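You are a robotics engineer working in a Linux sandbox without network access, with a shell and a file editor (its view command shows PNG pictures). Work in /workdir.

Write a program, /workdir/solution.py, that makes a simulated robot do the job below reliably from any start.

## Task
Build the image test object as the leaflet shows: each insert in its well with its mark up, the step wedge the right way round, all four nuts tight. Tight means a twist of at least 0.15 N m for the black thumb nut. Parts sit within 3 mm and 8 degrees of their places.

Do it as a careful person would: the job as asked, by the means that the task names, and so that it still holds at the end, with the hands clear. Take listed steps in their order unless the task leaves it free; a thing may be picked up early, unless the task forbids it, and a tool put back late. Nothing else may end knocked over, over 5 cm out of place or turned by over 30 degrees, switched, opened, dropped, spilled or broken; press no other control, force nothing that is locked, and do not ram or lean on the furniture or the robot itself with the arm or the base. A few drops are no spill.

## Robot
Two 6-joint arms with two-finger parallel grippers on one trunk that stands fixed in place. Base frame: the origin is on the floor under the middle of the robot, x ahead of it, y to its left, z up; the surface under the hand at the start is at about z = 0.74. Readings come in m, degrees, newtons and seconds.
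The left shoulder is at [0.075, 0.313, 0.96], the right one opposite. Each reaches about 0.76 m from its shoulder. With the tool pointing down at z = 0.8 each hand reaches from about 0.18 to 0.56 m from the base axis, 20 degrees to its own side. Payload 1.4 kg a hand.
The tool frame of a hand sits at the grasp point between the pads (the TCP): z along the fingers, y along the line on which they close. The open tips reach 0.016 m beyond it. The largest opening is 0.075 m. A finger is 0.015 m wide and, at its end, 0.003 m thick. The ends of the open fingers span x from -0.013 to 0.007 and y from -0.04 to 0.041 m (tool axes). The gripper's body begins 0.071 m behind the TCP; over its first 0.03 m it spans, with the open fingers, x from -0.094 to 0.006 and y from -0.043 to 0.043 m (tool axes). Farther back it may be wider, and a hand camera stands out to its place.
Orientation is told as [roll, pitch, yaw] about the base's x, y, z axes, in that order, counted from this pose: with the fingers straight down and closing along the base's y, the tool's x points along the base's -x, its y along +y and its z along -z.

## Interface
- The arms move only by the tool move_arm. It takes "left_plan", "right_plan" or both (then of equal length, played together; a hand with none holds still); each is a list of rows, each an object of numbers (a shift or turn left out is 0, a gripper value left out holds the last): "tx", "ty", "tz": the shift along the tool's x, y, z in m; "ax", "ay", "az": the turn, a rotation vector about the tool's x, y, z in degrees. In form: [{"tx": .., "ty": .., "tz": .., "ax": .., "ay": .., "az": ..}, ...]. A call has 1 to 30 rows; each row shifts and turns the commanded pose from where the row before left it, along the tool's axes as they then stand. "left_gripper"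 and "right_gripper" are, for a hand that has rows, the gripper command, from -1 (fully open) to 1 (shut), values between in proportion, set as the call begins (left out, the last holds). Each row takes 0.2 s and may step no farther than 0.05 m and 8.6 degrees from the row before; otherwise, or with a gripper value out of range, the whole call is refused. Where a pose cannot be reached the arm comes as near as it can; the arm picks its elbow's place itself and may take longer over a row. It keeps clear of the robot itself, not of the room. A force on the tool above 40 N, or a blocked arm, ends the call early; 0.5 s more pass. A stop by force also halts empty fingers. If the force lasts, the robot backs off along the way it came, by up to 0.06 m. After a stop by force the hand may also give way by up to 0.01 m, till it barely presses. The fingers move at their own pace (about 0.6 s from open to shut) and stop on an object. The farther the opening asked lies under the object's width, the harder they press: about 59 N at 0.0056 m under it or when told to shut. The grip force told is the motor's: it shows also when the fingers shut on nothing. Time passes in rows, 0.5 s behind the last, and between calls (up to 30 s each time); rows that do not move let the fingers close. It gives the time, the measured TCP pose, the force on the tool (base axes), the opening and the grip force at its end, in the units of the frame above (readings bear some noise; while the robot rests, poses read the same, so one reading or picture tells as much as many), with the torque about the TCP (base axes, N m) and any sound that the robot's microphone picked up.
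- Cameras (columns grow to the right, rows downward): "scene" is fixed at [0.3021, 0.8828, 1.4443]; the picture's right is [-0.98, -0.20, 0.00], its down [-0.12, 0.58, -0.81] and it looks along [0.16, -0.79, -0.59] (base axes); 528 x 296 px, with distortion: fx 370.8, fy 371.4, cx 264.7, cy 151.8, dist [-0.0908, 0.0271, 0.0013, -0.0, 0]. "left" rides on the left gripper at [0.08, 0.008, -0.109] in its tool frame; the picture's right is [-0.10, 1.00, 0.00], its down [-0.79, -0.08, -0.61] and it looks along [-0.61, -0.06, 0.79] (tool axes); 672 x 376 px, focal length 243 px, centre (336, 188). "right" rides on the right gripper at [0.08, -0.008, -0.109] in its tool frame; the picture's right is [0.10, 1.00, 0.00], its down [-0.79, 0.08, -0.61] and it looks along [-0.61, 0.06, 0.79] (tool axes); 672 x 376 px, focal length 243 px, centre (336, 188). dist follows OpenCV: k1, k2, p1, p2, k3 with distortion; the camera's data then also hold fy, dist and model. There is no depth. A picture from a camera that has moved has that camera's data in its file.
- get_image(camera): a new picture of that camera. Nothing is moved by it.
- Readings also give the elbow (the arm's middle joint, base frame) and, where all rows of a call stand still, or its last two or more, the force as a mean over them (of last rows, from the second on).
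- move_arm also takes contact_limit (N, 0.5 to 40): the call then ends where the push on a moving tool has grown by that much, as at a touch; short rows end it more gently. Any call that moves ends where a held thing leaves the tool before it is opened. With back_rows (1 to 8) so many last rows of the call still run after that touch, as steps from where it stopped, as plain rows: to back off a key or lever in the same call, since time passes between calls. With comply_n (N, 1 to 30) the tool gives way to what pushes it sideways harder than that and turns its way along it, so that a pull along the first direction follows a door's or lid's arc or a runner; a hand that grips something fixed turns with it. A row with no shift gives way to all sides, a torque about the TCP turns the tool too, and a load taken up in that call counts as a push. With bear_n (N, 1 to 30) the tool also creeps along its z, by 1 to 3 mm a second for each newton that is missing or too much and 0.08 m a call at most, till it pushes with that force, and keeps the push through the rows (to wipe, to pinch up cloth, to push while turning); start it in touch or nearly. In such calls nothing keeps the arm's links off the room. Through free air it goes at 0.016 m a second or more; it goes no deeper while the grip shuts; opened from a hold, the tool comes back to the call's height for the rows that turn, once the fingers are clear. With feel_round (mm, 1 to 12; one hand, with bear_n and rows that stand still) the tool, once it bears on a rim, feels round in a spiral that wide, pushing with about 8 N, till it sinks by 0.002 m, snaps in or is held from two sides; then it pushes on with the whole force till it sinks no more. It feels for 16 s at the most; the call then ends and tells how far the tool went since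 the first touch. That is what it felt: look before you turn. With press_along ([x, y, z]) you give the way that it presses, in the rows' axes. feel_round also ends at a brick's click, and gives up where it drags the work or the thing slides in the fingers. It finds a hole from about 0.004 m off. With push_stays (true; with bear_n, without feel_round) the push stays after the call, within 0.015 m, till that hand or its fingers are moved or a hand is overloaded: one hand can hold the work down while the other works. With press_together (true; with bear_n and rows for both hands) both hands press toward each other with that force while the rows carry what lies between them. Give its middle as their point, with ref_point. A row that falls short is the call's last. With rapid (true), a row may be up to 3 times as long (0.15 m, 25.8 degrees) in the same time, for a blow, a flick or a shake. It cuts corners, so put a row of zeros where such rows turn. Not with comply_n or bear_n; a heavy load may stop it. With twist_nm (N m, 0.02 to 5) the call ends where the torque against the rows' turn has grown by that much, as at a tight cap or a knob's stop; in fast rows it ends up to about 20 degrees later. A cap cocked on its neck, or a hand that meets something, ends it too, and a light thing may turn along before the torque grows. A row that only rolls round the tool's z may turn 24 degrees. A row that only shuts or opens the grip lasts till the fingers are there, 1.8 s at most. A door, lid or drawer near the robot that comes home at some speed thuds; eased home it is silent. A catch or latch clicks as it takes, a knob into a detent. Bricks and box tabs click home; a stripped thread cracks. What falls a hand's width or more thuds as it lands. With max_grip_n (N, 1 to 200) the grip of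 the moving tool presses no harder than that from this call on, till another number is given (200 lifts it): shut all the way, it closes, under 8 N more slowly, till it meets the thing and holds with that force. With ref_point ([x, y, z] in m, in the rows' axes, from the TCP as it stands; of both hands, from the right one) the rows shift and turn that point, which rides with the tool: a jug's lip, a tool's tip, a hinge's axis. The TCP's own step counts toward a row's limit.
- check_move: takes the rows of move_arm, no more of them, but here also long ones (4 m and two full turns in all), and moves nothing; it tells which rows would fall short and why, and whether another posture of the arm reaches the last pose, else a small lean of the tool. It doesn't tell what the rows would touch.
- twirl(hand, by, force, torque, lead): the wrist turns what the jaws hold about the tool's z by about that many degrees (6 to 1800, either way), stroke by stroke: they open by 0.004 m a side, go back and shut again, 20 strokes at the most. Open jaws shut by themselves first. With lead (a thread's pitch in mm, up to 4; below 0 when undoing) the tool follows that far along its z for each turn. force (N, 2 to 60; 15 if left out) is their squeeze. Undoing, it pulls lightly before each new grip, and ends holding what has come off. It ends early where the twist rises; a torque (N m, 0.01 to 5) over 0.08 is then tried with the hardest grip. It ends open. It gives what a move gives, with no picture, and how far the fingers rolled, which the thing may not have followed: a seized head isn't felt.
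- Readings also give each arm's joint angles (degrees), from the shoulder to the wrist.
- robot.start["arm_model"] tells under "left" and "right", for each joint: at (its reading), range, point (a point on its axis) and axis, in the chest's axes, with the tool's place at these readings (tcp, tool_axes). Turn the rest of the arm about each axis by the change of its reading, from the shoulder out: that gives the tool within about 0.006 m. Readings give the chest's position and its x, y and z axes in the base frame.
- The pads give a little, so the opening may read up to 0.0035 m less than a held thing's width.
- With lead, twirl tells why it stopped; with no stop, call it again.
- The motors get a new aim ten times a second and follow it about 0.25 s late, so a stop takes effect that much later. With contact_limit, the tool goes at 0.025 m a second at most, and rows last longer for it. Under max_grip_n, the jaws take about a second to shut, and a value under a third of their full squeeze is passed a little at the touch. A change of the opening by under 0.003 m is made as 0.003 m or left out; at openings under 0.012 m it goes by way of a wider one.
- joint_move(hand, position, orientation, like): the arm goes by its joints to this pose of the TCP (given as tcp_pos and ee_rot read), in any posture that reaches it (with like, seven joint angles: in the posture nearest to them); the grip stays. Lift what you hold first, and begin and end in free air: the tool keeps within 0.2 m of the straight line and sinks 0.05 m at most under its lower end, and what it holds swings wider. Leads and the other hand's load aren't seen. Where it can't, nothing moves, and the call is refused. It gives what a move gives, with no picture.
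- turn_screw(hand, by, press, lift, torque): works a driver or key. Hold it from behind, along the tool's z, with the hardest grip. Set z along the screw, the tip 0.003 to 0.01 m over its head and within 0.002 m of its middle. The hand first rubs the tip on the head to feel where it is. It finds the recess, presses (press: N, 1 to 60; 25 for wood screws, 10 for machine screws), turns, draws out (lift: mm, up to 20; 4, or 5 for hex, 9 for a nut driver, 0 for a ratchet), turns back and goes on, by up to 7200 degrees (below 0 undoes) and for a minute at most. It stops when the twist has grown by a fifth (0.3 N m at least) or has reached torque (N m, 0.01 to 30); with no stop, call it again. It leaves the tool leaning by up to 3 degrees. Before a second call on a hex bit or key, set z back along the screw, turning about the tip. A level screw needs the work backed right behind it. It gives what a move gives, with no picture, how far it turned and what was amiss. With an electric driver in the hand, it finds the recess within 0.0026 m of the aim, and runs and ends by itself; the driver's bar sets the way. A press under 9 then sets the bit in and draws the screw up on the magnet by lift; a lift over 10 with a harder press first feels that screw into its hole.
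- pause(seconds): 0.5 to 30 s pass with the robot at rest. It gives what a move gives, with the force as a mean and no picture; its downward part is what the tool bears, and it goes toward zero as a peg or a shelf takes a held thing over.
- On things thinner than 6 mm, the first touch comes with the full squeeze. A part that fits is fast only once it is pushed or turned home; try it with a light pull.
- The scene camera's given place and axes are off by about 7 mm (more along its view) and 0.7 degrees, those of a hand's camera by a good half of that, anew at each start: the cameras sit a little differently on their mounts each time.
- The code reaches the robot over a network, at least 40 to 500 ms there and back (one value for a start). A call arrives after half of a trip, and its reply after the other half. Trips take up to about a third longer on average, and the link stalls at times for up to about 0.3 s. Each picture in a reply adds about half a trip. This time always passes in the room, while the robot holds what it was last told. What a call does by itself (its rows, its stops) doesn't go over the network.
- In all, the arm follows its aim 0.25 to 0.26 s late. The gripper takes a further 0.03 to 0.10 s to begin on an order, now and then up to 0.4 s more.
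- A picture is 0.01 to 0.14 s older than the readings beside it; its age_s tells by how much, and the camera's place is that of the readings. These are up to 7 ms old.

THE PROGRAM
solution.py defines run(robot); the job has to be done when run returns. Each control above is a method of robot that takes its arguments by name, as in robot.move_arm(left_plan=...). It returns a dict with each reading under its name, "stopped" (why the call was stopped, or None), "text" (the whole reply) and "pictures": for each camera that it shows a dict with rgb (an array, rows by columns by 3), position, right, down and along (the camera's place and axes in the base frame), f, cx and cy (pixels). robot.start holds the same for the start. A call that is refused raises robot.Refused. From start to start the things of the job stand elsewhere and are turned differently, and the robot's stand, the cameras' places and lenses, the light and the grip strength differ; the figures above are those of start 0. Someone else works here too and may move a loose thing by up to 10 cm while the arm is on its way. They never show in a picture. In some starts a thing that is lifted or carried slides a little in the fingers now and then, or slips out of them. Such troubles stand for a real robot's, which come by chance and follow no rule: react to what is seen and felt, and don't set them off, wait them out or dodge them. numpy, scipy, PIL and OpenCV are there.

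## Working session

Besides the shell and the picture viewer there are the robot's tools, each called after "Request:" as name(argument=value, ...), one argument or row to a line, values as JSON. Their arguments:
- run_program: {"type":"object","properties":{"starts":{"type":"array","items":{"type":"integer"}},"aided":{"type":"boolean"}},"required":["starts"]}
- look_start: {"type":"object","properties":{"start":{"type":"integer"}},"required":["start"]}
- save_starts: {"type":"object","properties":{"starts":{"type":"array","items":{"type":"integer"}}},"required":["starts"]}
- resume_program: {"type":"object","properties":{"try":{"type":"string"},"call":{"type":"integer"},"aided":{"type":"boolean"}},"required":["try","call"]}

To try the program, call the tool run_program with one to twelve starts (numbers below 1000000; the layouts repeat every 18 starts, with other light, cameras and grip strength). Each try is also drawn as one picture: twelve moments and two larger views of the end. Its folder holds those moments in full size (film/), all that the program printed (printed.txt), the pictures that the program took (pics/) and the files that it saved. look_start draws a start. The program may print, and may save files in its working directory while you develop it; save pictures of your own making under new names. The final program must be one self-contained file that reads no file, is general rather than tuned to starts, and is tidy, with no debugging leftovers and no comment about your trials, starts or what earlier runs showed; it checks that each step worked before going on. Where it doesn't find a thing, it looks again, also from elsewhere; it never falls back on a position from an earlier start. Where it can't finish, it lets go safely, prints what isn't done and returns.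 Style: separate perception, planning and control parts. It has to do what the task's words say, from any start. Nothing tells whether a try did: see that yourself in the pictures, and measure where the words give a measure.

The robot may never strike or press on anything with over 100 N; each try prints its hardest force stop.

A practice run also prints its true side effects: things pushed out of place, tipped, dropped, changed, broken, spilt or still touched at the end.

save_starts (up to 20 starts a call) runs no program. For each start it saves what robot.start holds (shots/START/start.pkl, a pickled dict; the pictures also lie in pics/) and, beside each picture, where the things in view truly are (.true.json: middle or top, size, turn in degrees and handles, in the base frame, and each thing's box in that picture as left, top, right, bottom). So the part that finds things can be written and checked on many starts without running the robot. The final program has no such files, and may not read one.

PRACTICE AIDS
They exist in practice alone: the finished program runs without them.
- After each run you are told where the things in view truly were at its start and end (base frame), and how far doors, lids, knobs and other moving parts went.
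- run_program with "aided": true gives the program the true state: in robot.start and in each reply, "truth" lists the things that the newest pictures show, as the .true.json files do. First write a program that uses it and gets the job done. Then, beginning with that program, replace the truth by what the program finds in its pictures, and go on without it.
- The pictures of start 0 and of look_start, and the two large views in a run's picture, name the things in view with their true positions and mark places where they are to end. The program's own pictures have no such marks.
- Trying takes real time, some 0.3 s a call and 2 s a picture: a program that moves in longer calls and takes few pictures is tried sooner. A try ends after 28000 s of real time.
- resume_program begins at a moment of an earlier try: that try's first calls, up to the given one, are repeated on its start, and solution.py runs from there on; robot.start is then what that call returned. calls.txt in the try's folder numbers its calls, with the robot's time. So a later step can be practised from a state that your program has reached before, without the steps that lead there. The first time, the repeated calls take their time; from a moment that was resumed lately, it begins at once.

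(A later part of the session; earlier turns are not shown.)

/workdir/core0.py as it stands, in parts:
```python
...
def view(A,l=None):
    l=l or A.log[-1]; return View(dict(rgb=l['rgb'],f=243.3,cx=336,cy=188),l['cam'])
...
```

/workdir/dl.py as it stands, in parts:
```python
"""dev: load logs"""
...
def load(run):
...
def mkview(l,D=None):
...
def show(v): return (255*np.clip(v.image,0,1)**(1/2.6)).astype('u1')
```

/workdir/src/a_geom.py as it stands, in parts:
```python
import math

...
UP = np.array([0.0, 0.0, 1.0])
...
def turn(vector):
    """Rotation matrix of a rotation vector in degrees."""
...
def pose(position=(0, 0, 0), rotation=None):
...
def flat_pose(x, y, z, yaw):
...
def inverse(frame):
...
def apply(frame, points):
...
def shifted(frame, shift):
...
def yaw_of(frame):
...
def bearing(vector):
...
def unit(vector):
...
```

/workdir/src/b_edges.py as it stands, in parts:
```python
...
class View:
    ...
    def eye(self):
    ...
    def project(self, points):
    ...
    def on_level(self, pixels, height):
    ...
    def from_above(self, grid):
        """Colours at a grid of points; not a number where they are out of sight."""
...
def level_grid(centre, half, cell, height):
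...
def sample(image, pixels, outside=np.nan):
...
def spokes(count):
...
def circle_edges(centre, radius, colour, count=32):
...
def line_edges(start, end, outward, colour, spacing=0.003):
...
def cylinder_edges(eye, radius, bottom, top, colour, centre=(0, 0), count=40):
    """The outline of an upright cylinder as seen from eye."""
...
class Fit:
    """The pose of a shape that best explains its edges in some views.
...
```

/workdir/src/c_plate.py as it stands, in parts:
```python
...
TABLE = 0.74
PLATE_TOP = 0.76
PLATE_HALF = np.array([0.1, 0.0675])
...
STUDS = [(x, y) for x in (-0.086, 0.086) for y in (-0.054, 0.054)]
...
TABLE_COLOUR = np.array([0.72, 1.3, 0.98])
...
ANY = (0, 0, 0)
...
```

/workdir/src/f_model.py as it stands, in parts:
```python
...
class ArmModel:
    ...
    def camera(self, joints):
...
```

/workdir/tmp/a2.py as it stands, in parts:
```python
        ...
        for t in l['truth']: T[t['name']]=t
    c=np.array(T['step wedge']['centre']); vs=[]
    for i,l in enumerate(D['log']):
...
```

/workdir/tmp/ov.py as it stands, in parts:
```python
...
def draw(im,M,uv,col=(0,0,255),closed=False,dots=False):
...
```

```bash
cd /workdir
cat > src/d_parts.py <<'E'
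from c_plate import *
TRAY_FLOOR = 0.744
CELL = 0.0015
WHITE, BLACK = np.full(3, 1 / 3), np.full(3, -1 / 3)
GREY_HUE, TABLE_HUE, PLATE_HUE = (0.32, 0.355, 0.325), TABLE_COLOUR / 3, (0.45, 0.285, 0.265)


def likeness(colours, hue, tolerance):
    """How like a hue some colours are, whatever their brightness; 0 where out of sight."""
    shares = (colours + 5e-4) / (colours + 5e-4).sum(-1, keepdims=True)
    return np.nan_to_num(np.exp(-(np.linalg.norm(shares - np.float32(hue), axis=-1) / tolerance) ** 4))


def prominence(light):
    """The logarithm of each cell's brightness over that of its surroundings."""
    levels = 40 * np.log(np.nan_to_num(light, nan=0.15) / 0.002 + 1)
    return (levels - cv2.medianBlur(np.uint8(np.minimum(levels, 255)), 41)) / 40


def whiteness(colours):
    return likeness(colours, GREY_HUE, 0.09) * np.clip(prominence(colours.min(2)) / 0.8, 0, 1)


def blackness(colours):
    return likeness(colours, GREY_HUE, 0.14) * np.clip(-prominence(colours.max(2)) / 0.8, 0, 1)


def peaks(score, least, most=14):
    """Cells whose score is the highest of their neighbourhood, best first."""
    rows, columns = np.nonzero((score == cv2.dilate(score, np.ones((15, 15), np.uint8))) & (score > least))
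    return sorted(zip(rows, columns), key=lambda cell: -score[cell])[:most]


def ring_edges(centre, outer, inner, count):
    hole = circle_edges(centre, inner, BLACK, round(count * inner / outer) + 4)
    return np.vstack([circle_edges(centre, outer, WHITE, count), hole])


def box_corners(half_x, half_y, bottom, top):
    return np.array([(x, y, z) for x in (-half_x, half_x) for y in (-half_y, half_y) for z in (bottom, top)])


def lean_of(frame):
    return math.degrees(math.acos(np.clip(frame[2, 2], -1, 1)))


class Round:
    """A cylindrical kind of part. Every kind has its frame at half height, z up as it stands."""

    symmetry = None

    def __init__(self, name, radius, height, hue, contrast, bore=0.0, label=0.0):
        self.name, self.radius, self.height, self.width = name, radius, height, 2 * radius
        self.hue, self.contrast, self.bore, self.label = hue, np.array(contrast), bore, label
        self.corners = np.vstack([radius * spokes(12) + end * UP * height / 2 for end in (-1, 1)])

    def shape(self, eye):
        half = self.height / 2
        face = (0, 0, math.copysign(half, eye[2]))
        white = self.contrast.sum() > 0
        rows = [cylinder_edges(eye, self.radius, -half, half, ANY if white else self.contrast)]
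        if abs(eye[2]) - half > 0.25 * np.linalg.norm(eye):
            if self.label and eye[2] > 0:
                rows.append(circle_edges(face, self.label, -self.contrast, 24))
            if white:
                rows.append(ring_edges(face, self.radius, self.bore, 24))
            elif self.bore:
                rows.append(circle_edges(face, self.bore, BLACK, 10))
        return np.vstack(rows)

    def patches(self, eye):
        """Points of the surface that face the eye, and their hues."""
        around, sight = spokes(24), unit(eye)
        side = [self.radius * out + UP * self.height * share for out in around[around @ sight > 0.35]
                for share in (-0.25, 0, 0.25)]
        end = [0.6 * self.radius * out + UP * math.copysign(self.height / 2, eye[2])
               for out in around if abs(sight[2]) > 0.35]
        end_hue = GREY_HUE if self.label and eye[2] > 0 else self.hue
        return np.array(side + end), np.array([self.hue] * len(side) + [end_hue] * len(end))

    def blocks(self, frame):
        """The room that the part takes, as rows of x, y, yaw, half sizes, rounding and top."""
        axis, top = frame[:3, 2], apply(frame, self.corners)[:, 2].max()
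        return [(*frame[:2, 3], bearing(axis), self.height / 2 * math.hypot(*axis[:2]), 0, self.radius, top)]

    def guesses(self, view, centre, distance):
        """For each spot that looks like this kind: poses to try first, and poses to try next."""
        white = self.contrast.sum() > 0
        grid = level_grid(centre, distance, CELL, TRAY_FLOOR + self.height * (0.9 if white else 0.4))
        colours = view.from_above(grid)
        evidence = (whiteness(colours) if white else blackness(colours) if self.hue == GREY_HUE
                    else likeness(colours, self.hue, 0.19))
        for cell in peaks(cv2.GaussianBlur(evidence, (0, 0), 0.7 * self.radius / CELL), 0.13):
            pixel = view.project(grid[cell])
            floor = floor_height(view, view.on_level(pixel, TRAY_FLOOR + 0.008))
            spot = view.on_level(pixel, floor + grid[0, 0, 2] - TRAY_FLOOR) * (1, 1, 0)
            away = 0.005 * unit((spot - view.eye) * (1, 1, 0))
            standing = [pose(spot + k * away + UP * (floor + self.height / 2)) for k in (0, 1, -1)]
            middle = view.on_level(pixel, floor + self.radius)
            fallen = [pose(middle, turn((0, 0, yaw)) @ turn((0, 90, 0)))
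                      for yaw in range(0, 360 if self.label else 180, 30)]
            if self.label:
                fallen.append(standing[0] @ pose(rotation=turn((180, 0, 0))))
            yield standing, fallen


class Wedge:
    """The step wedge, with its high end toward its +y."""

    name, height, width, symmetry, hue = "step wedge", 0.028, 0.016, 360, GREY_HUE
    treads = [(0.0144 * (step - 2), 0.002 + 0.003 * step) for step in range(5)]
    corners = box_corners(0.008, 0.036, -0.014, 0.014) - np.outer([0, 1, 0, 0] * 2, 0.012 * UP)

    def shape(self, eye):
        def across(y, z, side, colour):
            return line_edges((-0.006, y, z), (0.006, y, z), (0, side, 0), colour, 0.002)

        rows = [line_edges((side * 0.008, y - 0.006, z), (side * 0.008, y + 0.006, z), (side, 0, 0), ANY, 0.002)
                for y, z in self.treads for side in (1, -1)]
        rows += [across(-0.036, 0.002, -1, ANY), across(0.036, 0.014, 1, ANY)]
        for y, z in self.treads[1:]:
            if y - 0.0072 - eye[1] > 0.2 * np.linalg.norm(eye):
                rows += [across(y - 0.0072, z, -1, WHITE), across(y - 0.0072, z - 0.003, 1, WHITE)]
        return np.vstack(rows)

    def patches(self, eye):
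        points = np.array([(x, y, z) for y, z in self.treads for x in (-0.004, 0.004)])
        return points, np.array([self.hue] * len(points))

    def blocks(self, frame):
        return [(*frame[:2, 3], yaw_of(frame), 0.008, 0.036, 0, frame[2, 3] + self.height / 2)]

    def guesses(self, view, centre, distance):
        grid = level_grid(centre, distance, CELL, TRAY_FLOOR + 0.022)
        evidence = whiteness(view.from_above(grid)) ** 0.5
        yaws, scores = range(0, 180, 10), []
        for yaw in yaws:
            x, y, _ = np.moveaxis(np.abs(level_grid((0, 0), 0.048, CELL, 0) @ turn((0, 0, yaw))), 2, 0)
            bar = (x < 0.008) & (y < 0.036)
            rim = (x < 0.016) & (y < 0.046) & ~bar
            scores.append(cv2.filter2D(evidence, -1, np.float32(bar / bar.sum() - rim / rim.sum())))
        for cell in peaks(np.max(scores, 0), 0.2, 4):
            floor = floor_height(view, grid[cell])
            middle = view.on_level(view.project(grid[cell]), floor + 0.022) - 0.008 * UP
            yaw = yaws[np.argmax([score[cell] for score in scores])]
            yield [flat_pose(*middle, yaw + spin) for spin in (0, 8, -8, 180, 188, 172)], []


class Cover:
    """The clear cover, which shows only by the white rims of its holes and of its collar."""

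    name, height, width, symmetry, hue = "cover", 0.019, 0.036, 180, GREY_HUE
    sheet = 0.006
    holes = np.array([(x, y, -0.0035) for x, y in STUDS])
    corners = box_corners(*PLATE_HALF, -0.0095, -0.0035)
    rims = np.vstack([ring_edges(hole, 0.0083, 0.0037, 16) for hole in holes]
                     + [ring_edges((0, 0, 0.0095), 0.018, 0.013, 20)])

    def shape(self, eye):
        return self.rims

    def patches(self, eye):
        points = np.vstack([hole + 0.006 * spokes(6) for hole in self.holes])
        return points, np.array([self.hue] * len(points))

    def blocks(self, frame):
        x, y, z = frame[:3, 3]
        return [(x, y, yaw_of(frame), *PLATE_HALF, 0, z - 0.0035), (x, y, 0, 0, 0, 0.018, z + 0.0095)]

    def guesses(self, view, centre, distance):
        grid = level_grid(centre, distance + 0.1, CELL, TRAY_FLOOR + self.sheet)
        evidence = whiteness(view.from_above(grid))
        score = cv2.GaussianBlur(evidence, (0, 0), 0.006 / CELL) - cv2.GaussianBlur(evidence, (0, 0), 0.012 / CELL)
        spots = np.array([grid[cell] for cell in peaks(score, 0.08, 24)]).reshape(-1, 3)
        found = []
        for first, second in itertools.permutations(spots, 2):
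            for one, other in itertools.combinations(self.holes[:3], 2):
                if abs(np.linalg.norm(second - first) / np.linalg.norm(other - one) - 1) < 0.05:
                    frame = flat_pose(0, 0, 0, bearing(second - first) - bearing(other - one))
                    frame = shifted(frame, (first + second) / 2 - apply(frame, (one + other) / 2))
                    collar = view.on_level(view.project(apply(frame, 0.0095 * UP)), grid[0, 0, 2])
                    marks = np.vstack([apply(frame, self.holes), collar + 0.0155 * spokes(6)])
                    cells = (marks - grid[0, 0])[None, :, :2] / CELL
                    holes, rim = sample(score, cells[:, :4], 0), sample(evidence, cells[:, 4:], 0)
                    found.append((np.minimum(holes, 0.15).sum() + 0.3 * rim.mean(), frame))
        yield [frame for _, frame in sorted(found, key=lambda entry: -entry[0])[:6]], []


BLUE = Round("blue insert", 0.011, 0.028, (0.04, 0.21, 0.75), (-0.6, -0.4, 0), label=0.0086)
YELLOW = Round("yellow insert", 0.011, 0.028, (0.6, 0.39, 0.01), (0, 0, -1), label=0.0086)
GREEN = Round("green insert", 0.011, 0.028, (0.05, 0.78, 0.17), (-0.5, 0, -0.5), label=0.0086)
SPACER = Round("spacer", 0.008, 0.018, GREY_HUE, WHITE, bore=0.0036)
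NUT = Round("nut", 0.012, 0.014, GREY_HUE, BLACK, bore=0.003)
PLUG = Round("red plug", 0.012, 0.022, (0.8, 0.11, 0.09), (0, -0.6, -0.4))
WEDGE, COVER = Wedge(), Cover()
KINDS = [COVER, BLUE, YELLOW, GREEN, PLUG, WEDGE, NUT, SPACER]


def floor_height(view, point):
    """The height of what a thing near this point stands on, by the colour around it."""
    around = view.from_above((point * (1, 1, 0) + TRAY_FLOOR * UP + 0.024 * spokes(24))[None])
    votes = [likeness(around, hue, 0.06).sum() for hue in (GREY_HUE, TABLE_HUE, PLATE_HUE)]
    return (TRAY_FLOOR, TABLE, PLATE_TOP)[np.argmax(votes)]


class Sighting:
    """A kind of part fitted to a view from a guess, and how well its edges and colours agree."""

    def __init__(self, view, kind, guess, spread, **options):
        fit = Fit([view], kind.shape, guess, spread, **options)
        self.kind, self.pose, self.quality = kind, fit.pose, fit.quality
        self.share = fit.matches[0].share
        points, hues = kind.patches(apply(inverse(fit.pose), view.eye))
        colours = view.from_above(apply(fit.pose, points)[None])[0]
        seen = np.isfinite(colours).all(1)
        tolerance = 0.1 if kind.hue == GREY_HUE else 0.22
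        self.colour = likeness(colours[seen], hues[seen], tolerance).sum() / max(seen.sum(), 1)
        self.score = self.colour * (fit.support - 0.5 * (len(fit.misses) - fit.support))
        self.good = self.quality > 0.55 and self.colour > 0.7 and self.share > 0.45
        self.range = np.linalg.norm(fit.pose[:3, 3] - view.eye)


def best_sighting(view, kind, guesses, spread, **options):
    sightings = [Sighting(view, kind, guess, spread, **options) for guess in guesses]
    return max(sightings, key=lambda sighting: (sighting.good, sighting.score), default=None)


def detect(view, kind, centre, distance):
    """All good sightings of a kind within about that distance of centre."""
    found = []
    for likely, unlikely in kind.guesses(view, centre, distance):
        best = best_sighting(view, kind, likely, [0.006, 0.006, 0.0015, 0.3, 0.3, 6])
        if unlikely and not (best.good and best.quality > 0.75):
            other = best_sighting(view, kind, unlikely, [0.006, 0.006, 0.002, 0.3, 0.3, 20])
            if other.good and (not best.good or other.score > best.score):
                best = other
        if best and best.good:
            found.append(best)
    return found
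E
sed -i 's/^import math$/import itertools\nimport math/' src/a_geom.py
cat > tmp/a5.py <<'E'
from dl import *
import time,collections
for s in map(int,sys.argv[1:]):
    D=load('014_start%d'%s); T={}
    for l in D['log']:
        for t in l['truth']: T[(t['name'],tuple(t['centre']))]=t
    sh=np.array({4:(0,-4,0),5:(-1,-4,0),7:(-2,-1,0),12:(12,5,0)}[s])*1e-3
    ims=[]; tt=collections.Counter(); G=collections.defaultdict(list)
    for i,l in enumerate(D['log']):
        v=mkview(l,D); c=v.on_level(np.array([336,90.]),.75); im=np.ascontiguousarray(show(v)[...,::-1]); M=np.array([[1,0,0],[0,1,0.]])
        for k in KINDS:
            t0=time.time(); F=detect(v,k,c,.27); tt[k.name]+=time.time()-t0
            for f in F:
                p=f.pose[:3,3]-sh; near=[(np.linalg.norm(np.array(c_)[:2]-p[:2]),c_) for (n,c_) in T if k.name.split()[0] in n]
                d=min(near)[0] if near else 9
                if k is NUT: print('   nut',i,p*1e3,round(lean_of(f.pose)),'%.2f %.2f %.2f'%(f.quality,f.colour,f.range)) if s==4 or not -.41<p[1]<-.16 or lean_of(f.pose)>10 else 0
                elif d>.012 or lean_of(f.pose)>10 or (k is WEDGE and abs(yaw_of(f.pose))>10): print('BAD',s,i,k.name,p*1e3,round(lean_of(f.pose)),round(yaw_of(f.pose)),'d %.3f q %.2f c %.2f sh %.2f r %.2f'%(d,f.quality,f.colour,f.share,f.range))
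                else: G[(k.name,min(near)[1])].append('%d:%.2f'%(i,f.quality))
                draw(im,M,v.project(apply(f.pose,k.shape(apply(inverse(f.pose),v.eye))[:,:3])),dots=True)
        ims.append(im)
    print(s,len(G),'of',len(T)-1,{k:round(x/len(ims),2) for k,x in tt.items()})
    print({k[0][:4]+str(n):len(x) for n,(k,x) in enumerate(sorted(G.items()))})
    for k in G:
        if k[0] in('cover','step wedge'): print(k,G[k])
E
./r a5 4 5 7 12
```

```text
BAD 4 0 step wedge [699.81  -9.85 758.19] 0 163 d 0.447 q 0.85 c 0.98 sh 0.90 r 0.45
   nut 0 [ 499.39 -184.86  750.77] 0 0.69 0.99 0.39
BAD 4 0 spacer [653.46 -32.44 752.95] 90 176 d 0.391 q 0.61 c 1.00 sh 1.00 r 0.42
BAD 4 0 spacer [ 646.7  -142.33  752.47] 90 -27 d 0.491 q 0.67 c 0.99 sh 1.00 r 0.45
BAD 4 0 spacer [ 462.95 -120.96  753.17] 0 0 d 0.446 q 0.68 c 0.98 sh 1.00 r 0.34
BAD 4 2 blue insert [541.45 384.53 756.17] 90 62 d 0.007 q 0.56 c 0.76 sh 0.57 r 0.32
BAD 4 2 spacer [ 620.84 -119.58  751.57] 0 8 d 0.462 q 0.57 c 0.97 sh 1.00 r 0.36
BAD 4 3 step wedge [732.09 272.19 754.16] 0 91 d 0.302 q 0.61 c 0.89 sh 0.53 r 0.39
BAD 4 3 step wedge [441.35 189.61 773.19] 0 98 d 0.164 q 0.77 c 1.00 sh 0.65 r 0.19
BAD 4 4 spacer [635.18 -15.23 752.71] 0 5 d 0.368 q 0.63 c 0.97 sh 1.00 r 0.32
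BAD 4 4 spacer [475.34  -4.26 752.73] 0 7 d 0.329 q 0.65 c 0.98 sh 1.00 r 0.26
BAD 4 4 spacer [443.21 191.65 768.26] 90 -77 d 0.141 q 0.65 c 1.00 sh 0.55 r 0.16
   nut 5 [423.47 191.71 772.92] 90 0.63 0.99 0.31
BAD 4 5 spacer [463.83  -6.59 752.85] 0 0 d 0.332 q 0.65 c 0.99 sh 1.00 r 0.40
BAD 4 5 spacer [ 456.11 -108.94  752.85] 0 0 d 0.435 q 0.71 c 0.98 sh 0.85 r 0.45
BAD 4 6 spacer [635.72 -12.28 752.34] 0 8 d 0.365 q 0.64 c 0.98 sh 1.00 r 0.43
BAD 4 6 spacer [474.22  -1.44 752.41] 0 7 d 0.326 q 0.64 c 0.98 sh 1.00 r 0.37
BAD 4 7 green insert [546.23 455.75 759.18] 180 -2 d 0.001 q 0.65 c 0.77 sh 0.46 r 0.35
BAD 4 7 spacer [669.58 420.86 753.14] 90 56 d 0.149 q 0.66 c 0.99 sh 1.00 r 0.36
BAD 4 7 spacer [442.36 455.61 752.25] 0 0 d 0.051 q 0.82 c 1.00 sh 1.00 r 0.36
BAD 4 7 spacer [551.66 421.5  752.63] 90 64 d 0.061 q 0.63 c 0.97 sh 0.64 r 0.32
BAD 4 9 step wedge [442.11 338.65 753.75] 0 0 d 0.015 q 0.78 c 1.00 sh 1.00 r 0.21
   nut 9 [426.29 358.88 756.61] 90 0.64 0.99 0.23
BAD 4 9 spacer [441.68 349.56 749.11] 90 -4 d 0.057 q 0.70 c 1.00 sh 1.00 r 0.22
BAD 4 9 spacer [441.72 368.17 749.2 ] 90 2 d 0.056 q 0.74 c 1.00 sh 1.00 r 0.24
BAD 4 9 spacer [441.79 403.56 749.02] 90 -16 d 0.053 q 0.68 c 1.00 sh 1.00 r 0.26
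BAD 4 9 spacer [473.   195.01 768.08] 90 -77 d 0.131 q 0.85 c 1.00 sh 0.47 r 0.15
BAD 4 10 step wedge [700.07  10.26 754.44] 0 163 d 0.430 q 0.79 c 0.97 sh 1.00 r 0.46
BAD 4 10 step wedge [700.85  32.42 754.09] 0 165 d 0.413 q 0.78 c 0.97 sh 1.00 r 0.46
   nut 10 [ 496.92 -182.6   750.97] 0 0.64 1.00 0.36
   nut 10 [ 548.46 -186.19  750.68] 0 0.64 0.99 0.39
   nut 10 [ 651.02 -192.99  750.59] 0 0.67 0.99 0.45
   nut 10 [ 599.37 -189.36  751.07] 0 0.72 1.00 0.42
BAD 4 10 spacer [ 642.64 -141.48  752.4 ] 90 -26 d 0.489 q 0.65 c 0.99 sh 1.00 r 0.43
BAD 4 10 spacer [ 461.27 -122.48  752.99] 0 -2 d 0.448 q 0.75 c 0.99 sh 1.00 r 0.32
BAD 4 10 spacer [631.09 -31.34 753.09] 0 0 d 0.381 q 0.66 c 0.99 sh 0.54 r 0.40
BAD 4 11 step wedge [438.17 337.47 756.7 ] 0 0 d 0.017 q 0.73 c 1.00 sh 1.00 r 0.33
BAD 4 11 step wedge [686.49 284.64 753.83] 0 27 d 0.255 q 0.74 c 0.98 sh 1.00 r 0.46
BAD 4 11 step wedge [678.42 344.6  756.13] 0 118 d 0.238 q 0.59 c 0.94 sh 1.00 r 0.48
BAD 4 11 spacer [623.19 -23.07 751.69] 0 6 d 0.371 q 0.66 c 0.97 sh 1.00 r 0.36
BAD 4 11 spacer [ 639.73 -142.95  753.34] 90 -122 d 0.489 q 0.60 c 1.00 sh 0.52 r 0.42
BAD 4 11 spacer [722.53 317.09 754.85] 90 158 d 0.196 q 0.56 c 0.91 sh 1.00 r 0.50
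BAD 4 11 spacer [466.11 -13.66 748.73] 0 0 d 0.339 q 0.78 c 0.99 sh 0.59 r 0.24
BAD 4 12 step wedge [484.74 415.61 758.68] 0 170 d 0.076 q 0.63 c 1.00 sh 1.00 r 0.50
BAD 4 12 spacer [441.32 346.25 752.58] 90 -5 d 0.056 q 0.83 c 1.00 sh 1.00 r 0.44
BAD 4 12 spacer [441.91 351.23 750.21] 90 -1 d 0.058 q 0.90 c 1.00 sh 1.00 r 0.45
   nut 13 [ 541.54 -186.98  750.29] 0 0.70 1.00 0.41
   nut 13 [ 490.7  -183.57  750.52] 0 0.64 1.00 0.38
BAD 4 13 spacer [471.81 -18.11 753.19] 90 25 d 0.343 q 0.75 c 0.98 sh 1.00 r 0.39
   nut 14 [ 647.84 -195.09  750.05] 0 0.66 1.00 0.34
   nut 14 [ 596.05 -191.75  750.88] 0 0.69 1.00 0.31
   nut 14 [ 493.79 -184.73  751.01] 0 0.77 1.00 0.27
   nut 14 [ 545.01 -188.24  750.91] 0 0.75 1.00 0.29
BAD 4 14 spacer [630.34 -44.72 752.25] 0 0 d 0.393 q 0.62 c 0.98 sh 1.00 r 0.39
BAD 4 14 spacer [468.73 -33.76 752.83] 0 4 d 0.359 q 0.60 c 0.98 sh 1.00 r 0.34
BAD 4 14 spacer [ 462.11 -134.96  752.55] 0 -3 d 0.460 q 0.75 c 0.99 sh 1.00 r 0.28
   nut 15 [ 495.84 -186.23  751.27] 0 0.75 0.98 0.27
BAD 4 15 spacer [635.68 -56.09 752.81] 0 0 d 0.406 q 0.58 c 0.97 sh 1.00 r 0.38
BAD 4 15 spacer [ 629.76 -154.6   751.76] 0 -2 d 0.498 q 0.69 c 0.98 sh 1.00 r 0.30
BAD 4 15 spacer [ 469.35 -142.75  752.16] 0 -6 d 0.467 q 0.66 c 0.98 sh 1.00 r 0.30
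   nut 16 [ 642.92 -193.02  750.77] 0 0.67 0.99 0.27
   nut 16 [ 592.22 -189.59  750.7 ] 0 0.67 0.99 0.23
   nut 16 [ 541.39 -186.14  750.77] 0 0.69 1.00 0.20
   nut 16 [ 490.25 -182.74  751.02] 0 0.59 1.00 0.18
BAD 4 16 spacer [ 615.12 -143.81  752.74] 0 5 d 0.483 q 0.73 c 0.97 sh 1.00 r 0.26
BAD 4 16 spacer [ 364.89 -524.46  753.73] 90 179 d 0.858 q 0.69 c 1.00 sh 0.57 r 0.36
   nut 17 [ 643.49 -195.8   750.77] 0 0.66 0.99 0.27
   nut 17 [ 593.08 -192.45  751.05] 0 0.67 1.00 0.24
   nut 17 [ 542.82 -188.67  751.06] 0 0.67 1.00 0.22
BAD 4 17 spacer [623.87 -55.6  752.15] 0 9 d 0.402 q 0.60 c 0.99 sh 1.00 r 0.34
BAD 4 17 spacer [ 617.65 -152.96  752.55] 0 -13 d 0.493 q 0.56 c 0.98 sh 1.00 r 0.27
BAD 4 17 spacer [ 461.83 -140.86  752.42] 0 -10 d 0.466 q 0.62 c 0.99 sh 1.00 r 0.23
4 16 of 16 {'cover': 0.09, 'blue insert': 0.06, 'yellow insert': 0.08, 'green insert': 0.05, 'red plug': 0.02, 'step wedge': 0.28, 'nut': 0.54, 'spacer': 0.5}
{'blue0': 2, 'blue1': 1, 'blue2': 4, 'cove3': 8, 'gree4': 1, 'gree5': 6, 'gree6': 3, 'red 7': 3, 'spac8': 5, 'spac9': 5, 'spac10': 1, 'spac11': 3, 'step12': 2, 'yell13': 3, 'yell14': 4, 'yell15': 2}
('cover', (0.556, -0.079, 0.753)) ['0:0.84', '2:0.91', '6:0.89', '10:0.93', '11:0.86', '14:0.85', '15:0.94', '17:0.91']
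('step wedge', (0.441, 0.354, 0.758)) ['5:0.87', '7:0.87']
BAD 5 0 step wedge [ 709.32 -138.7   754.32] 0 166 d 0.435 q 0.76 c 0.97 sh 1.00 r 0.51
   nut 0 [417.68  34.34 774.09] 90 0.75 0.96 0.28
   nut 0 [459.06  46.97 774.1 ] 90 0.67 0.76 0.29
   nut 0 [ 658.87 -158.62  751.73] 90 0.68 0.93 0.48
BAD 5 0 spacer [680.93 185.78 752.84] 90 33 d 0.188 q 0.55 c 0.72 sh 1.00 r 0.48
BAD 5 0 spacer [626.88 183.19 752.89] 90 -168 d 0.134 q 0.63 c 1.00 sh 1.00 r 0.44
BAD 5 0 spacer [ 449.56 -265.49  752.17] 0 0 d 0.442 q 0.68 c 0.99 sh 1.00 r 0.43
BAD 5 0 spacer [ 450.73 -161.75  752.95] 0 0 d 0.338 q 0.76 c 1.00 sh 1.00 r 0.37
BAD 5 0 spacer [681.44 257.6  752.77] 90 39 d 0.189 q 0.59 c 0.77 sh 1.00 r 0.51
BAD 5 1 step wedge [691.93 114.75 754.59] 0 26 d 0.266 q 0.65 c 0.97 sh 1.00 r 0.37
BAD 5 1 step wedge [693.71 144.05 753.67] 0 155 d 0.260 q 0.72 c 0.97 sh 1.00 r 0.38
   nut 1 [454.07  41.47 776.33] 90 0.58 0.78 0.16
BAD 5 1 spacer [ 449.01 -259.59  751.59] 0 7 d 0.436 q 0.58 c 1.00 sh 1.00 r 0.32
BAD 5 1 spacer [ 449.97 -157.74  753.07] 0 5 d 0.335 q 0.68 c 1.00 sh 1.00 r 0.24
BAD 5 2 spacer [ 627.95 -285.87  754.09] 90 -76 d 0.479 q 0.56 c 1.00 sh 1.00 r 0.49
BAD 5 2 spacer [ 551.53 -246.66  751.03] 90 44 d 0.425 q 0.56 c 0.97 sh 1.00 r 0.43
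BAD 5 2 spacer [ 453.73 -156.29  752.29] 0 0 d 0.333 q 0.62 c 1.00 sh 1.00 r 0.33
BAD 5 2 spacer [ 549.94 -240.14  754.58] 90 30 d 0.418 q 0.57 c 0.97 sh 1.00 r 0.42
BAD 5 2 spacer [ 570.64 -119.24  746.72] 90 -138 d 0.303 q 0.57 c 0.71 sh 0.57 r 0.34
BAD 5 3 spacer [ 617.69 -261.62  751.8 ] 0 -2 d 0.453 q 0.64 c 0.99 sh 1.00 r 0.38
BAD 5 3 spacer [ 619.52 -160.24  752.21] 0 -5 d 0.357 q 0.65 c 0.99 sh 1.00 r 0.30
BAD 5 4 spacer [508.42 242.38 753.64] 90 22 d 0.016 q 0.74 c 1.00 sh 1.00 r 0.39
BAD 5 4 spacer [442.59 305.35 752.1 ] 0 -1 d 0.050 q 0.88 c 1.00 sh 1.00 r 0.36
BAD 5 5 step wedge [694.88 168.17 757.91] 0 166 d 0.256 q 0.56 c 0.79 sh 0.82 r 0.37
BAD 5 5 spacer [614.36 308.43 752.76] 90 178 d 0.121 q 0.59 c 1.00 sh 0.71 r 0.31
BAD 5 5 spacer [437.61 178.41 752.21] 90 -5 d 0.056 q 0.77 c 1.00 sh 0.52 r 0.26
BAD 5 5 spacer [719.   189.55 747.99] 90 -110 d 0.227 q 0.64 c 0.71 sh 1.00 r 0.39
BAD 5 6 step wedge [824.53 209.25 754.48] 0 101 d 0.384 q 0.60 c 0.94 sh 1.00 r 0.38
   nut 6 [730.35 151.92 754.01] 90 0.55 0.72 0.30
BAD 5 6 spacer [442.96 309.9  752.4 ] 0 0 d 0.050 q 0.84 c 1.00 sh 1.00 r 0.26
BAD 5 7 spacer [439.88 217.68 748.56] 90 166 d 0.058 q 0.62 c 1.00 sh 1.00 r 0.19
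BAD 5 8 spacer [437.84 229.94 745.91] 90 163 d 0.056 q 0.56 c 1.00 sh 1.00 r 0.18
BAD 5 8 spacer [440.26 305.83 751.09] 0 3 d 0.053 q 0.83 c 1.00 sh 0.96 r 0.20
BAD 5 9 step wedge [728.82 -29.39 753.43] 0 78 d 0.371 q 0.58 c 0.97 sh 0.79 r 0.48
BAD 5 9 step wedge [ 709.57 -180.01  754.01] 0 15 d 0.469 q 0.81 c 0.96 sh 0.81 r 0.49
   nut 9 [448.34  38.86 773.54] 90 0.65 1.00 0.29
BAD 5 9 spacer [453.32 241.16 753.38] 90 -100 d 0.040 q 0.65 c 1.00 sh 1.00 r 0.40
BAD 5 9 spacer [ 614.41 -167.48  753.15] 0 0 d 0.362 q 0.67 c 0.99 sh 1.00 r 0.42
BAD 5 9 spacer [ 451.14 -165.11  752.68] 0 0 d 0.342 q 0.70 c 0.99 sh 1.00 r 0.33
BAD 5 10 spacer [ 451.55 -259.95  752.8 ] 0 -7 d 0.436 q 0.60 c 0.99 sh 1.00 r 0.34
BAD 5 10 spacer [ 453.48 -160.    752.29] 0 -8 d 0.336 q 0.70 c 0.99 sh 1.00 r 0.27
BAD 5 11 yellow insert [595.82 232.58 756.71] 90 49 d 0.008 q 0.65 c 0.96 sh 0.50 r 0.37
BAD 5 11 step wedge [443.66 192.97 757.3 ] 0 173 d 0.011 q 0.60 c 1.00 sh 1.00 r 0.27
BAD 5 11 spacer [ 610.31 -163.23  751.23] 0 8 d 0.357 q 0.63 c 0.99 sh 1.00 r 0.30
BAD 5 11 spacer [ 607.69 -261.84  751.58] 0 6 d 0.451 q 0.57 c 0.99 sh 1.00 r 0.35
BAD 5 11 spacer [ 450.99 -160.45  751.28] 0 -2 d 0.337 q 0.57 c 0.99 sh 0.66 r 0.21
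BAD 5 12 green insert [602.24 175.35 755.73] 90 38 d 0.005 q 0.81 c 1.00 sh 0.62 r 0.38
BAD 5 14 spacer [ 443.66 -175.61  752.68] 0 -5 d 0.353 q 0.67 c 0.99 sh 1.00 r 0.34
BAD 5 14 spacer [ 442.32 -278.06  752.25] 0 4 d 0.455 q 0.67 c 0.99 sh 1.00 r 0.36
BAD 5 15 step wedge [ 711.28 -145.22  753.56] 0 168 d 0.442 q 0.85 c 0.96 sh 0.93 r 0.39
BAD 5 15 step wedge [ 712.01 -191.95  753.25] 0 14 d 0.480 q 0.67 c 0.95 sh 1.00 r 0.38
   nut 15 [ 640.7  -336.93  756.47] 90 0.64 0.99 0.33
BAD 5 15 spacer [ 630.94 -176.2   753.69] 90 -147 d 0.376 q 0.70 c 0.99 sh 1.00 r 0.33
BAD 5 15 spacer [ 455.58 -178.76  752.71] 0 4 d 0.355 q 0.67 c 1.00 sh 1.00 r 0.26
BAD 5 15 spacer [ 733.   -215.26  747.73] 90 -82 d 0.457 q 0.60 c 0.94 sh 1.00 r 0.40
BAD 5 15 spacer [ 615.82 -283.44  752.46] 0 0 d 0.474 q 0.67 c 0.99 sh 0.60 r 0.31
BAD 5 15 spacer [ 453.89 -280.55  752.65] 0 0 d 0.456 q 0.89 c 1.00 sh 0.56 r 0.25
BAD 5 16 spacer [ 622.21 -290.29  752.41] 0 6 d 0.482 q 0.66 c 0.99 sh 1.00 r 0.22
BAD 5 16 spacer [ 461.6  -287.14  752.37] 0 -7 d 0.462 q 0.64 c 0.99 sh 0.92 r 0.22
BAD 5 17 spacer [ 610.86 -178.4   752.32] 0 11 d 0.372 q 0.62 c 0.99 sh 1.00 r 0.25
BAD 5 17 spacer [ 452.92 -274.73  752.77] 0 -4 d 0.451 q 0.59 c 1.00 sh 1.00 r 0.18
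BAD 5 18 spacer [ 457.37 -184.59  752.12] 0 -11 d 0.360 q 0.63 c 0.99 sh 1.00 r 0.20
BAD 5 18 spacer [ 614.91 -187.32  752.07] 0 10 d 0.381 q 0.61 c 0.99 sh 1.00 r 0.25
BAD 5 18 spacer [ 455.84 -283.61  752.03] 0 -10 d 0.459 q 0.76 c 1.00 sh 1.00 r 0.17
5 15 of 15 {'cover': 0.07, 'blue insert': 0.04, 'yellow insert': 0.09, 'green insert': 0.05, 'red plug': 0.02, 'step wedge': 0.25, 'nut': 0.47, 'spacer': 0.44}
{'blue0': 8, 'blue1': 4, 'blue2': 6, 'cove3': 11, 'gree4': 5, 'gree5': 6, 'gree6': 7, 'red 7': 3, 'spac8': 8, 'spac9': 6, 'spac10': 5, 'step11': 5, 'yell12': 8, 'yell13': 4, 'yell14': 2}
('cover', (0.545, -0.226, 0.753)) ['0:0.95', '1:0.93', '2:0.88', '3:0.92', '9:0.90', '11:0.93', '14:0.94', '15:0.95', '16:0.94', '17:0.84', '18:0.83']
('step wedge', (0.441, 0.204, 0.758)) ['0:0.90', '4:0.99', '7:0.92', '8:0.97', '9:0.94']
BAD 7 0 step wedge [ 716.54 -146.38  754.74] 0 16 d 0.408 q 0.78 c 0.95 sh 0.97 r 0.51
BAD 7 0 spacer [622.65 131.51 754.31] 90 -160 d 0.130 q 0.72 c 0.98 sh 1.00 r 0.42
BAD 7 0 spacer [680.26 131.13 752.75] 90 26 d 0.187 q 0.70 c 0.73 sh 0.71 r 0.47
BAD 7 0 spacer [ 451.02 -211.54  752.42] 0 0 d 0.338 q 0.78 c 0.99 sh 1.00 r 0.39
BAD 7 1 step wedge [705.44 120.57 754.27] 0 27 d 0.267 q 0.58 c 0.95 sh 1.00 r 0.42
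BAD 7 1 step wedge [705.67  58.28 753.65] 0 154 d 0.281 q 0.65 c 0.96 sh 0.96 r 0.40
BAD 7 1 spacer [ 612.69 -315.86  751.67] 0 0 d 0.456 q 0.63 c 0.99 sh 1.00 r 0.43
BAD 7 1 spacer [ 450.11 -313.41  751.68] 0 -2 d 0.440 q 0.70 c 1.00 sh 1.00 r 0.35
BAD 7 1 spacer [ 450.13 -210.6   752.19] 0 4 d 0.337 q 0.66 c 0.99 sh 1.00 r 0.27
BAD 7 1 spacer [648.99 210.19 751.69] 90 146 d 0.157 q 0.64 c 0.82 sh 1.00 r 0.42
BAD 7 1 spacer [766.06  56.2  751.68] 90 75 d 0.281 q 0.61 c 0.97 sh 0.79 r 0.46
BAD 7 2 step wedge [ 715.64 -152.06  755.33] 0 18 d 0.411 q 0.57 c 0.95 sh 0.88 r 0.43
BAD 7 2 spacer [ 631.26 -336.5   753.65] 90 137 d 0.481 q 0.60 c 1.00 sh 1.00 r 0.51
BAD 7 2 spacer [ 549.57 -303.24  749.58] 90 -2 d 0.431 q 0.60 c 0.92 sh 1.00 r 0.45
BAD 7 2 spacer [ 616.16 -204.84  753.6 ] 0 0 d 0.351 q 0.81 c 0.99 sh 0.64 r 0.40
BAD 7 2 spacer [ 454.58 -205.62  752.62] 0 0 d 0.332 q 0.63 c 0.97 sh 0.56 r 0.35
BAD 7 3 spacer [438.55 257.13 752.23] 0 5 d 0.054 q 0.82 c 1.00 sh 1.00 r 0.35
BAD 7 4 spacer [668.3  183.18 754.8 ] 90 158 d 0.175 q 0.61 c 0.77 sh 1.00 r 0.36
BAD 7 4 spacer [611.29 110.26 753.89] 90 140 d 0.119 q 0.62 c 0.99 sh 0.70 r 0.35
   nut 5 [535.85 539.61 753.75] 90 0.62 0.94 0.42
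BAD 7 6 green insert [593.36 125.3  754.46] 90 -41 d 0.004 q 0.81 c 0.98 sh 0.53 r 0.29
BAD 7 6 spacer [439.01 258.67 752.07] 0 -4 d 0.054 q 0.85 c 1.00 sh 1.00 r 0.17
BAD 7 7 spacer [438.23 256.1  751.36] 0 -7 d 0.055 q 0.89 c 1.00 sh 1.00 r 0.18
BAD 7 8 spacer [569.21 208.48 753.34] 90 -126 d 0.078 q 0.58 c 0.99 sh 1.00 r 0.44
BAD 7 8 spacer [680.67 136.76 753.08] 90 25 d 0.188 q 0.64 c 0.71 sh 1.00 r 0.48
BAD 7 8 spacer [ 615.4  -214.68  753.57] 0 0 d 0.360 q 0.76 c 0.99 sh 1.00 r 0.44
BAD 7 8 spacer [626.91 280.78 753.05] 90 -10 d 0.136 q 0.63 c 0.99 sh 1.00 r 0.51
BAD 7 8 spacer [442.93 255.66 752.69] 0 0 d 0.050 q 0.80 c 1.00 sh 1.00 r 0.41
BAD 7 8 spacer [568.31 282.19 753.23] 90 56 d 0.080 q 0.70 c 0.98 sh 1.00 r 0.48
BAD 7 8 spacer [ 546.83 -284.72  753.79] 90 -169 d 0.412 q 0.55 c 0.87 sh 1.00 r 0.44
BAD 7 8 spacer [ 451.75 -214.11  753.17] 0 0 d 0.341 q 0.78 c 0.99 sh 1.00 r 0.36
BAD 7 9 step wedge [717.13 102.7  753.92] 0 -178 d 0.281 q 0.56 c 0.82 sh 1.00 r 0.36
BAD 7 9 spacer [ 616.93 -211.71  752.17] 0 3 d 0.358 q 0.71 c 0.99 sh 1.00 r 0.33
BAD 7 9 spacer [ 455.07 -313.45  751.92] 0 0 d 0.439 q 0.65 c 0.99 sh 1.00 r 0.35
BAD 7 9 spacer [ 455.84 -210.63  752.58] 0 -4 d 0.337 q 0.70 c 1.00 sh 1.00 r 0.28
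   nut 10 [740.17  25.94 748.93] 0 0.57 0.94 0.39
BAD 7 10 spacer [ 613.22 -213.02  751.34] 0 7 d 0.358 q 0.64 c 0.99 sh 1.00 r 0.30
BAD 7 10 spacer [630.08 153.77 753.38] 90 -33 d 0.140 q 0.55 c 0.81 sh 0.59 r 0.36
BAD 7 10 spacer [ 611.8  -312.72  751.98] 0 5 d 0.453 q 0.60 c 0.99 sh 1.00 r 0.36
BAD 7 10 spacer [ 452.46 -210.05  753.07] 0 4 d 0.336 q 0.73 c 0.99 sh 0.69 r 0.21
BAD 7 11 green insert [650.79 186.93 756.32] 90 64 d 0.004 q 0.97 c 1.00 sh 0.53 r 0.44
BAD 7 11 spacer [560.87 227.24 752.94] 90 -23 d 0.074 q 0.56 c 0.99 sh 1.00 r 0.44
BAD 7 11 spacer [621.3  154.13 752.37] 90 64 d 0.132 q 0.61 c 1.00 sh 1.00 r 0.40
BAD 7 12 spacer [ 467.09 -126.79  768.08] 90 103 d 0.252 q 0.69 c 1.00 sh 0.50 r 0.16
BAD 7 12 spacer [439.78 130.91 752.31] 90 80 d 0.054 q 0.61 c 1.00 sh 0.85 r 0.31
BAD 7 13 step wedge [438.01 132.93 757.46] 0 165 d 0.021 q 0.89 c 1.00 sh 0.62 r 0.45
BAD 7 13 spacer [ 445.64 -223.44  752.14] 0 5 d 0.351 q 0.69 c 0.99 sh 1.00 r 0.35
BAD 7 13 spacer [ 444.34 -325.86  752.74] 0 0 d 0.452 q 0.67 c 0.99 sh 1.00 r 0.37
BAD 7 14 spacer [ 618.3  -228.46  752.18] 0 5 d 0.374 q 0.64 c 0.99 sh 1.00 r 0.31
BAD 7 14 spacer [ 618.4  -330.84  752.23] 0 5 d 0.472 q 0.66 c 0.99 sh 1.00 r 0.32
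BAD 7 14 spacer [ 456.09 -227.18  752.5 ] 0 5 d 0.353 q 0.75 c 1.00 sh 1.00 r 0.25
BAD 7 15 spacer [ 623.93 -336.7   752.19] 0 -9 d 0.479 q 0.64 c 0.99 sh 1.00 r 0.22
BAD 7 16 spacer [ 612.31 -324.    751.91] 0 7 d 0.464 q 0.63 c 0.99 sh 1.00 r 0.27
BAD 7 16 spacer [ 454.97 -223.54  752.43] 0 8 d 0.350 q 0.65 c 1.00 sh 1.00 r 0.17
BAD 7 16 spacer [ 454.45 -323.12  752.54] 0 5 d 0.449 q 0.61 c 0.99 sh 1.00 r 0.20
BAD 7 16 spacer [ 622.61 -215.72  751.94] 90 87 d 0.364 q 0.71 c 0.99 sh 0.62 r 0.25
BAD 7 17 spacer [ 457.88 -231.42  751.95] 0 -11 d 0.357 q 0.61 c 0.99 sh 1.00 r 0.18
BAD 7 17 spacer [ 616.09 -232.68  752.16] 0 8 d 0.377 q 0.58 c 0.99 sh 1.00 r 0.24
7 14 of 15 {'cover': 0.08, 'blue insert': 0.06, 'yellow insert': 0.08, 'green insert': 0.06, 'red plug': 0.02, 'step wedge': 0.27, 'nut': 0.53, 'spacer': 0.51}
{'blue0': 8, 'blue1': 6, 'blue2': 6, 'cove3': 11, 'gree4': 7, 'gree5': 7, 'gree6': 5, 'spac7': 7, 'spac8': 6, 'spac9': 7, 'step10': 4, 'yell11': 5, 'yell12': 3, 'yell13': 4}
('cover', (0.545, -0.276, 0.753)) ['0:0.96', '1:0.96', '2:0.90', '8:0.94', '9:0.91', '10:0.91', '13:0.96', '14:0.79', '15:0.64', '16:0.88', '17:0.77']
('step wedge', (0.441, 0.154, 0.758)) ['0:0.93', '3:1.00', '4:0.93', '8:0.96']
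BAD 12 0 red plug [ 428.84 -258.94  753.47] 90 105 d 0.010 q 0.64 c 0.77 sh 1.00 r 0.40
BAD 12 0 step wedge [ 711.25 -142.08  758.45] 0 168 d 0.519 q 0.85 c 0.98 sh 0.83 r 0.49
BAD 12 0 step wedge [ 539.96 -189.82  758.5 ] 0 82 d 0.501 q 0.57 c 1.00 sh 1.00 r 0.40
   nut 0 [ 600.58 -229.85  754.99] 90 0.68 0.99 0.46
BAD 12 0 spacer [624.18 -67.5  752.06] 0 0 d 0.363 q 0.73 c 0.98 sh 1.00 r 0.41
BAD 12 0 spacer [ 459.98 -173.79  752.74] 0 0 d 0.446 q 0.72 c 0.97 sh 1.00 r 0.36
BAD 12 0 spacer [ 736.97 -132.18  747.36] 90 52 d 0.471 q 0.60 c 0.91 sh 1.00 r 0.52
BAD 12 1 green insert [596.94 272.58 754.86] 90 72 d 0.003 q 0.92 c 0.99 sh 0.56 r 0.35
BAD 12 1 spacer [439.14 281.99 756.5 ] 90 91 d 0.055 q 0.59 c 1.00 sh 1.00 r 0.32
BAD 12 1 spacer [439.11 303.11 747.34] 90 8 d 0.063 q 0.69 c 1.00 sh 1.00 r 0.34
BAD 12 1 spacer [438.85 301.36 753.73] 0 -5 d 0.062 q 0.57 c 1.00 sh 1.00 r 0.33
BAD 12 1 spacer [623.49 -65.25 752.24] 0 5 d 0.361 q 0.64 c 0.97 sh 1.00 r 0.29
BAD 12 1 spacer [438.41 352.38 750.2 ] 90 -165 d 0.051 q 0.76 c 1.00 sh 1.00 r 0.38
BAD 12 1 spacer [438.38 335.64 750.91] 90 -13 d 0.055 q 0.64 c 1.00 sh 1.00 r 0.36
BAD 12 2 spacer [ 620.39 -160.84  751.46] 0 5 d 0.450 q 0.64 c 0.97 sh 1.00 r 0.36
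BAD 12 2 spacer [458.48 -61.93 752.4 ] 0 -7 d 0.335 q 0.66 c 0.98 sh 1.00 r 0.22
BAD 12 3 step wedge [521.38 111.63 770.71] 0 38 d 0.206 q 0.77 c 0.79 sh 1.00 r 0.21
BAD 12 3 spacer [623.13 -59.91 752.67] 0 0 d 0.356 q 0.67 c 0.98 sh 1.00 r 0.35
BAD 12 3 spacer [725.1  186.38 747.46] 90 100 d 0.247 q 0.61 c 0.90 sh 1.00 r 0.37
   nut 4 [536.64  96.66 772.74] 90 0.55 0.79 0.17
BAD 12 4 spacer [464.23 -60.74 751.64] 0 6 d 0.333 q 0.74 c 0.98 sh 1.00 r 0.26
BAD 12 4 spacer [625.38 -58.49 752.33] 0 6 d 0.355 q 0.66 c 0.97 sh 1.00 r 0.29
BAD 12 4 spacer [522.94 120.73 768.17] 90 36 d 0.153 q 0.59 c 0.93 sh 0.57 r 0.16
   nut 5 [423.25 312.77 756.09] 90 0.56 0.98 0.37
BAD 12 5 spacer [449.53 -60.5  752.43] 0 0 d 0.334 q 0.75 c 0.98 sh 1.00 r 0.42
BAD 12 6 step wedge [730.15 194.17 754.19] 0 89 d 0.308 q 0.68 c 0.97 sh 1.00 r 0.41
BAD 12 6 step wedge [785.45 196.87 753.85] 0 89 d 0.360 q 0.59 c 0.98 sh 1.00 r 0.45
   nut 6 [530.92 107.24 773.76] 90 0.68 0.71 0.29
BAD 12 6 spacer [616.23 273.47 752.44] 90 178 d 0.123 q 0.59 c 0.83 sh 1.00 r 0.32
BAD 12 6 spacer [796.    98.83 751.86] 90 -133 d 0.349 q 0.56 c 0.95 sh 1.00 r 0.48
BAD 12 7 spacer [670.99 365.26 752.84] 90 61 d 0.180 q 0.63 c 0.94 sh 1.00 r 0.33
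BAD 12 7 spacer [548.42 284.52 750.2 ] 90 149 d 0.057 q 0.60 c 0.75 sh 1.00 r 0.24
   nut 8 [522.2  124.72 772.15] 90 0.59 0.88 0.24
BAD 12 8 spacer [439.23 273.64 756.09] 90 -90 d 0.054 q 0.55 c 1.00 sh 1.00 r 0.16
BAD 12 9 step wedge [439.14 306.98 759.72] 0 179 d 0.006 q 0.78 c 1.00 sh 1.00 r 0.20
BAD 12 9 spacer [439.77 345.95 748.67] 90 -22 d 0.054 q 0.66 c 1.00 sh 1.00 r 0.23
BAD 12 9 spacer [440.25 311.11 748.63] 90 -1 d 0.059 q 0.69 c 1.00 sh 1.00 r 0.21
BAD 12 9 spacer [439.84 331.01 747.98] 90 -1 d 0.054 q 0.77 c 1.00 sh 1.00 r 0.22
BAD 12 10 step wedge [438.21 280.25 756.27] 0 1 d 0.021 q 0.79 c 1.00 sh 1.00 r 0.41
BAD 12 10 spacer [443.02 285.87 751.35] 90 99 d 0.052 q 0.57 c 1.00 sh 1.00 r 0.42
BAD 12 10 spacer [ 622.52 -171.91  752.31] 0 0 d 0.461 q 0.65 c 0.97 sh 1.00 r 0.43
BAD 12 10 spacer [619.16 298.44 753.17] 90 60 d 0.129 q 0.69 c 0.99 sh 1.00 r 0.51
BAD 12 10 spacer [ 458.57 -174.45  752.57] 0 0 d 0.447 q 0.66 c 0.97 sh 1.00 r 0.34
BAD 12 11 yellow insert [592.9  334.58 755.03] 90 -133 d 0.004 q 0.71 c 0.97 sh 0.76 r 0.41
BAD 12 11 step wedge [438.41 281.77 755.79] 0 1 d 0.019 q 0.76 c 1.00 sh 1.00 r 0.30
BAD 12 11 step wedge [687.75 115.54 753.41] 0 157 d 0.309 q 0.76 c 0.98 sh 1.00 r 0.38
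BAD 12 11 step wedge [686.63 139.54 753.68] 0 158 d 0.294 q 0.76 c 0.98 sh 1.00 r 0.39
BAD 12 11 spacer [616.24 -63.72 751.77] 0 4 d 0.357 q 0.66 c 0.99 sh 1.00 r 0.33
BAD 12 11 spacer [ 616.81 -163.98  752.34] 0 -8 d 0.452 q 0.60 c 0.97 sh 1.00 r 0.37
BAD 12 12 blue insert [545.65 342.37 753.28] 90 -83 d 0.006 q 0.76 c 0.76 sh 1.00 r 0.47
BAD 12 12 green insert [651.54 343.84 751.85] 90 -118 d 0.008 q 0.78 c 0.72 sh 1.00 r 0.51
BAD 12 12 step wedge [608.18 297.51 756.9 ] 0 157 d 0.167 q 0.58 c 0.99 sh 1.00 r 0.45
BAD 12 12 spacer [617.9  314.13 753.81] 90 68 d 0.127 q 0.60 c 0.99 sh 1.00 r 0.47
BAD 12 12 spacer [571.74 357.18 753.2 ] 90 -8 d 0.081 q 0.56 c 0.98 sh 1.00 r 0.49
BAD 12 13 spacer [ 446.3  -178.39  751.99] 0 7 d 0.452 q 0.73 c 0.98 sh 1.00 r 0.35
BAD 12 13 spacer [458.65 -69.46 753.6 ] 90 -155 d 0.342 q 0.79 c 0.98 sh 0.73 r 0.37
BAD 12 14 step wedge [ 704.82 -160.97  753.71] 0 170 d 0.532 q 0.84 c 0.97 sh 1.00 r 0.40
BAD 12 14 spacer [ 615.53 -188.31  752.19] 0 6 d 0.475 q 0.67 c 0.98 sh 1.00 r 0.33
BAD 12 14 spacer [452.51 -89.85 752.51] 0 -4 d 0.363 q 0.66 c 0.97 sh 1.00 r 0.31
BAD 12 14 spacer [ 454.35 -191.05  752.81] 0 -3 d 0.464 q 0.71 c 1.00 sh 1.00 r 0.26
BAD 12 14 spacer [ 796.59 -217.01  747.58] 90 120 d 0.575 q 0.55 c 0.97 sh 1.00 r 0.46
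BAD 12 15 spacer [617.53 -99.77 752.46] 0 1 d 0.391 q 0.63 c 0.97 sh 1.00 r 0.34
BAD 12 15 spacer [ 458.55 -100.71  752.03] 0 -5 d 0.373 q 0.63 c 0.96 sh 1.00 r 0.34
BAD 12 16 spacer [603.42 -89.88 752.48] 0 15 d 0.377 q 0.61 c 0.98 sh 1.00 r 0.28
BAD 12 17 spacer [605.85 -97.86 752.  ] 0 15 d 0.386 q 0.57 c 0.98 sh 1.00 r 0.31
BAD 12 17 spacer [ 607.87 -194.12  752.52] 0 10 d 0.479 q 0.57 c 0.97 sh 1.00 r 0.26
BAD 12 17 spacer [ 454.23 -195.38  752.9 ] 0 6 d 0.468 q 0.66 c 0.98 sh 0.77 r 0.20
BAD 12 17 spacer [452.38 -97.81 752.46] 0 7 d 0.371 q 0.56 c 0.97 sh 1.00 r 0.27
12 16 of 19 {'cover': 0.08, 'blue insert': 0.03, 'yellow insert': 0.08, 'green insert': 0.05, 'red plug': 0.03, 'step wedge': 0.28, 'nut': 0.52, 'spacer': 0.53}
{'blue0': 5, 'blue1': 2, 'blue2': 6, 'cove3': 9, 'gree4': 1, 'gree5': 8, 'gree6': 3, 'red 7': 1, 'spac8': 2, 'spac9': 9, 'spac10': 6, 'spac11': 3, 'step12': 4, 'yell13': 9, 'yell14': 6, 'yell15': 2}
('cover', (0.545, -0.126, 0.753)) ['0:0.88', '2:0.93', '6:0.94', '10:0.81', '11:0.90', '14:0.94', '15:0.90', '16:0.90', '17:0.98']
('step wedge', (0.441, 0.301, 0.758)) ['1:0.96', '1:0.98', '5:0.98', '7:0.95']
```

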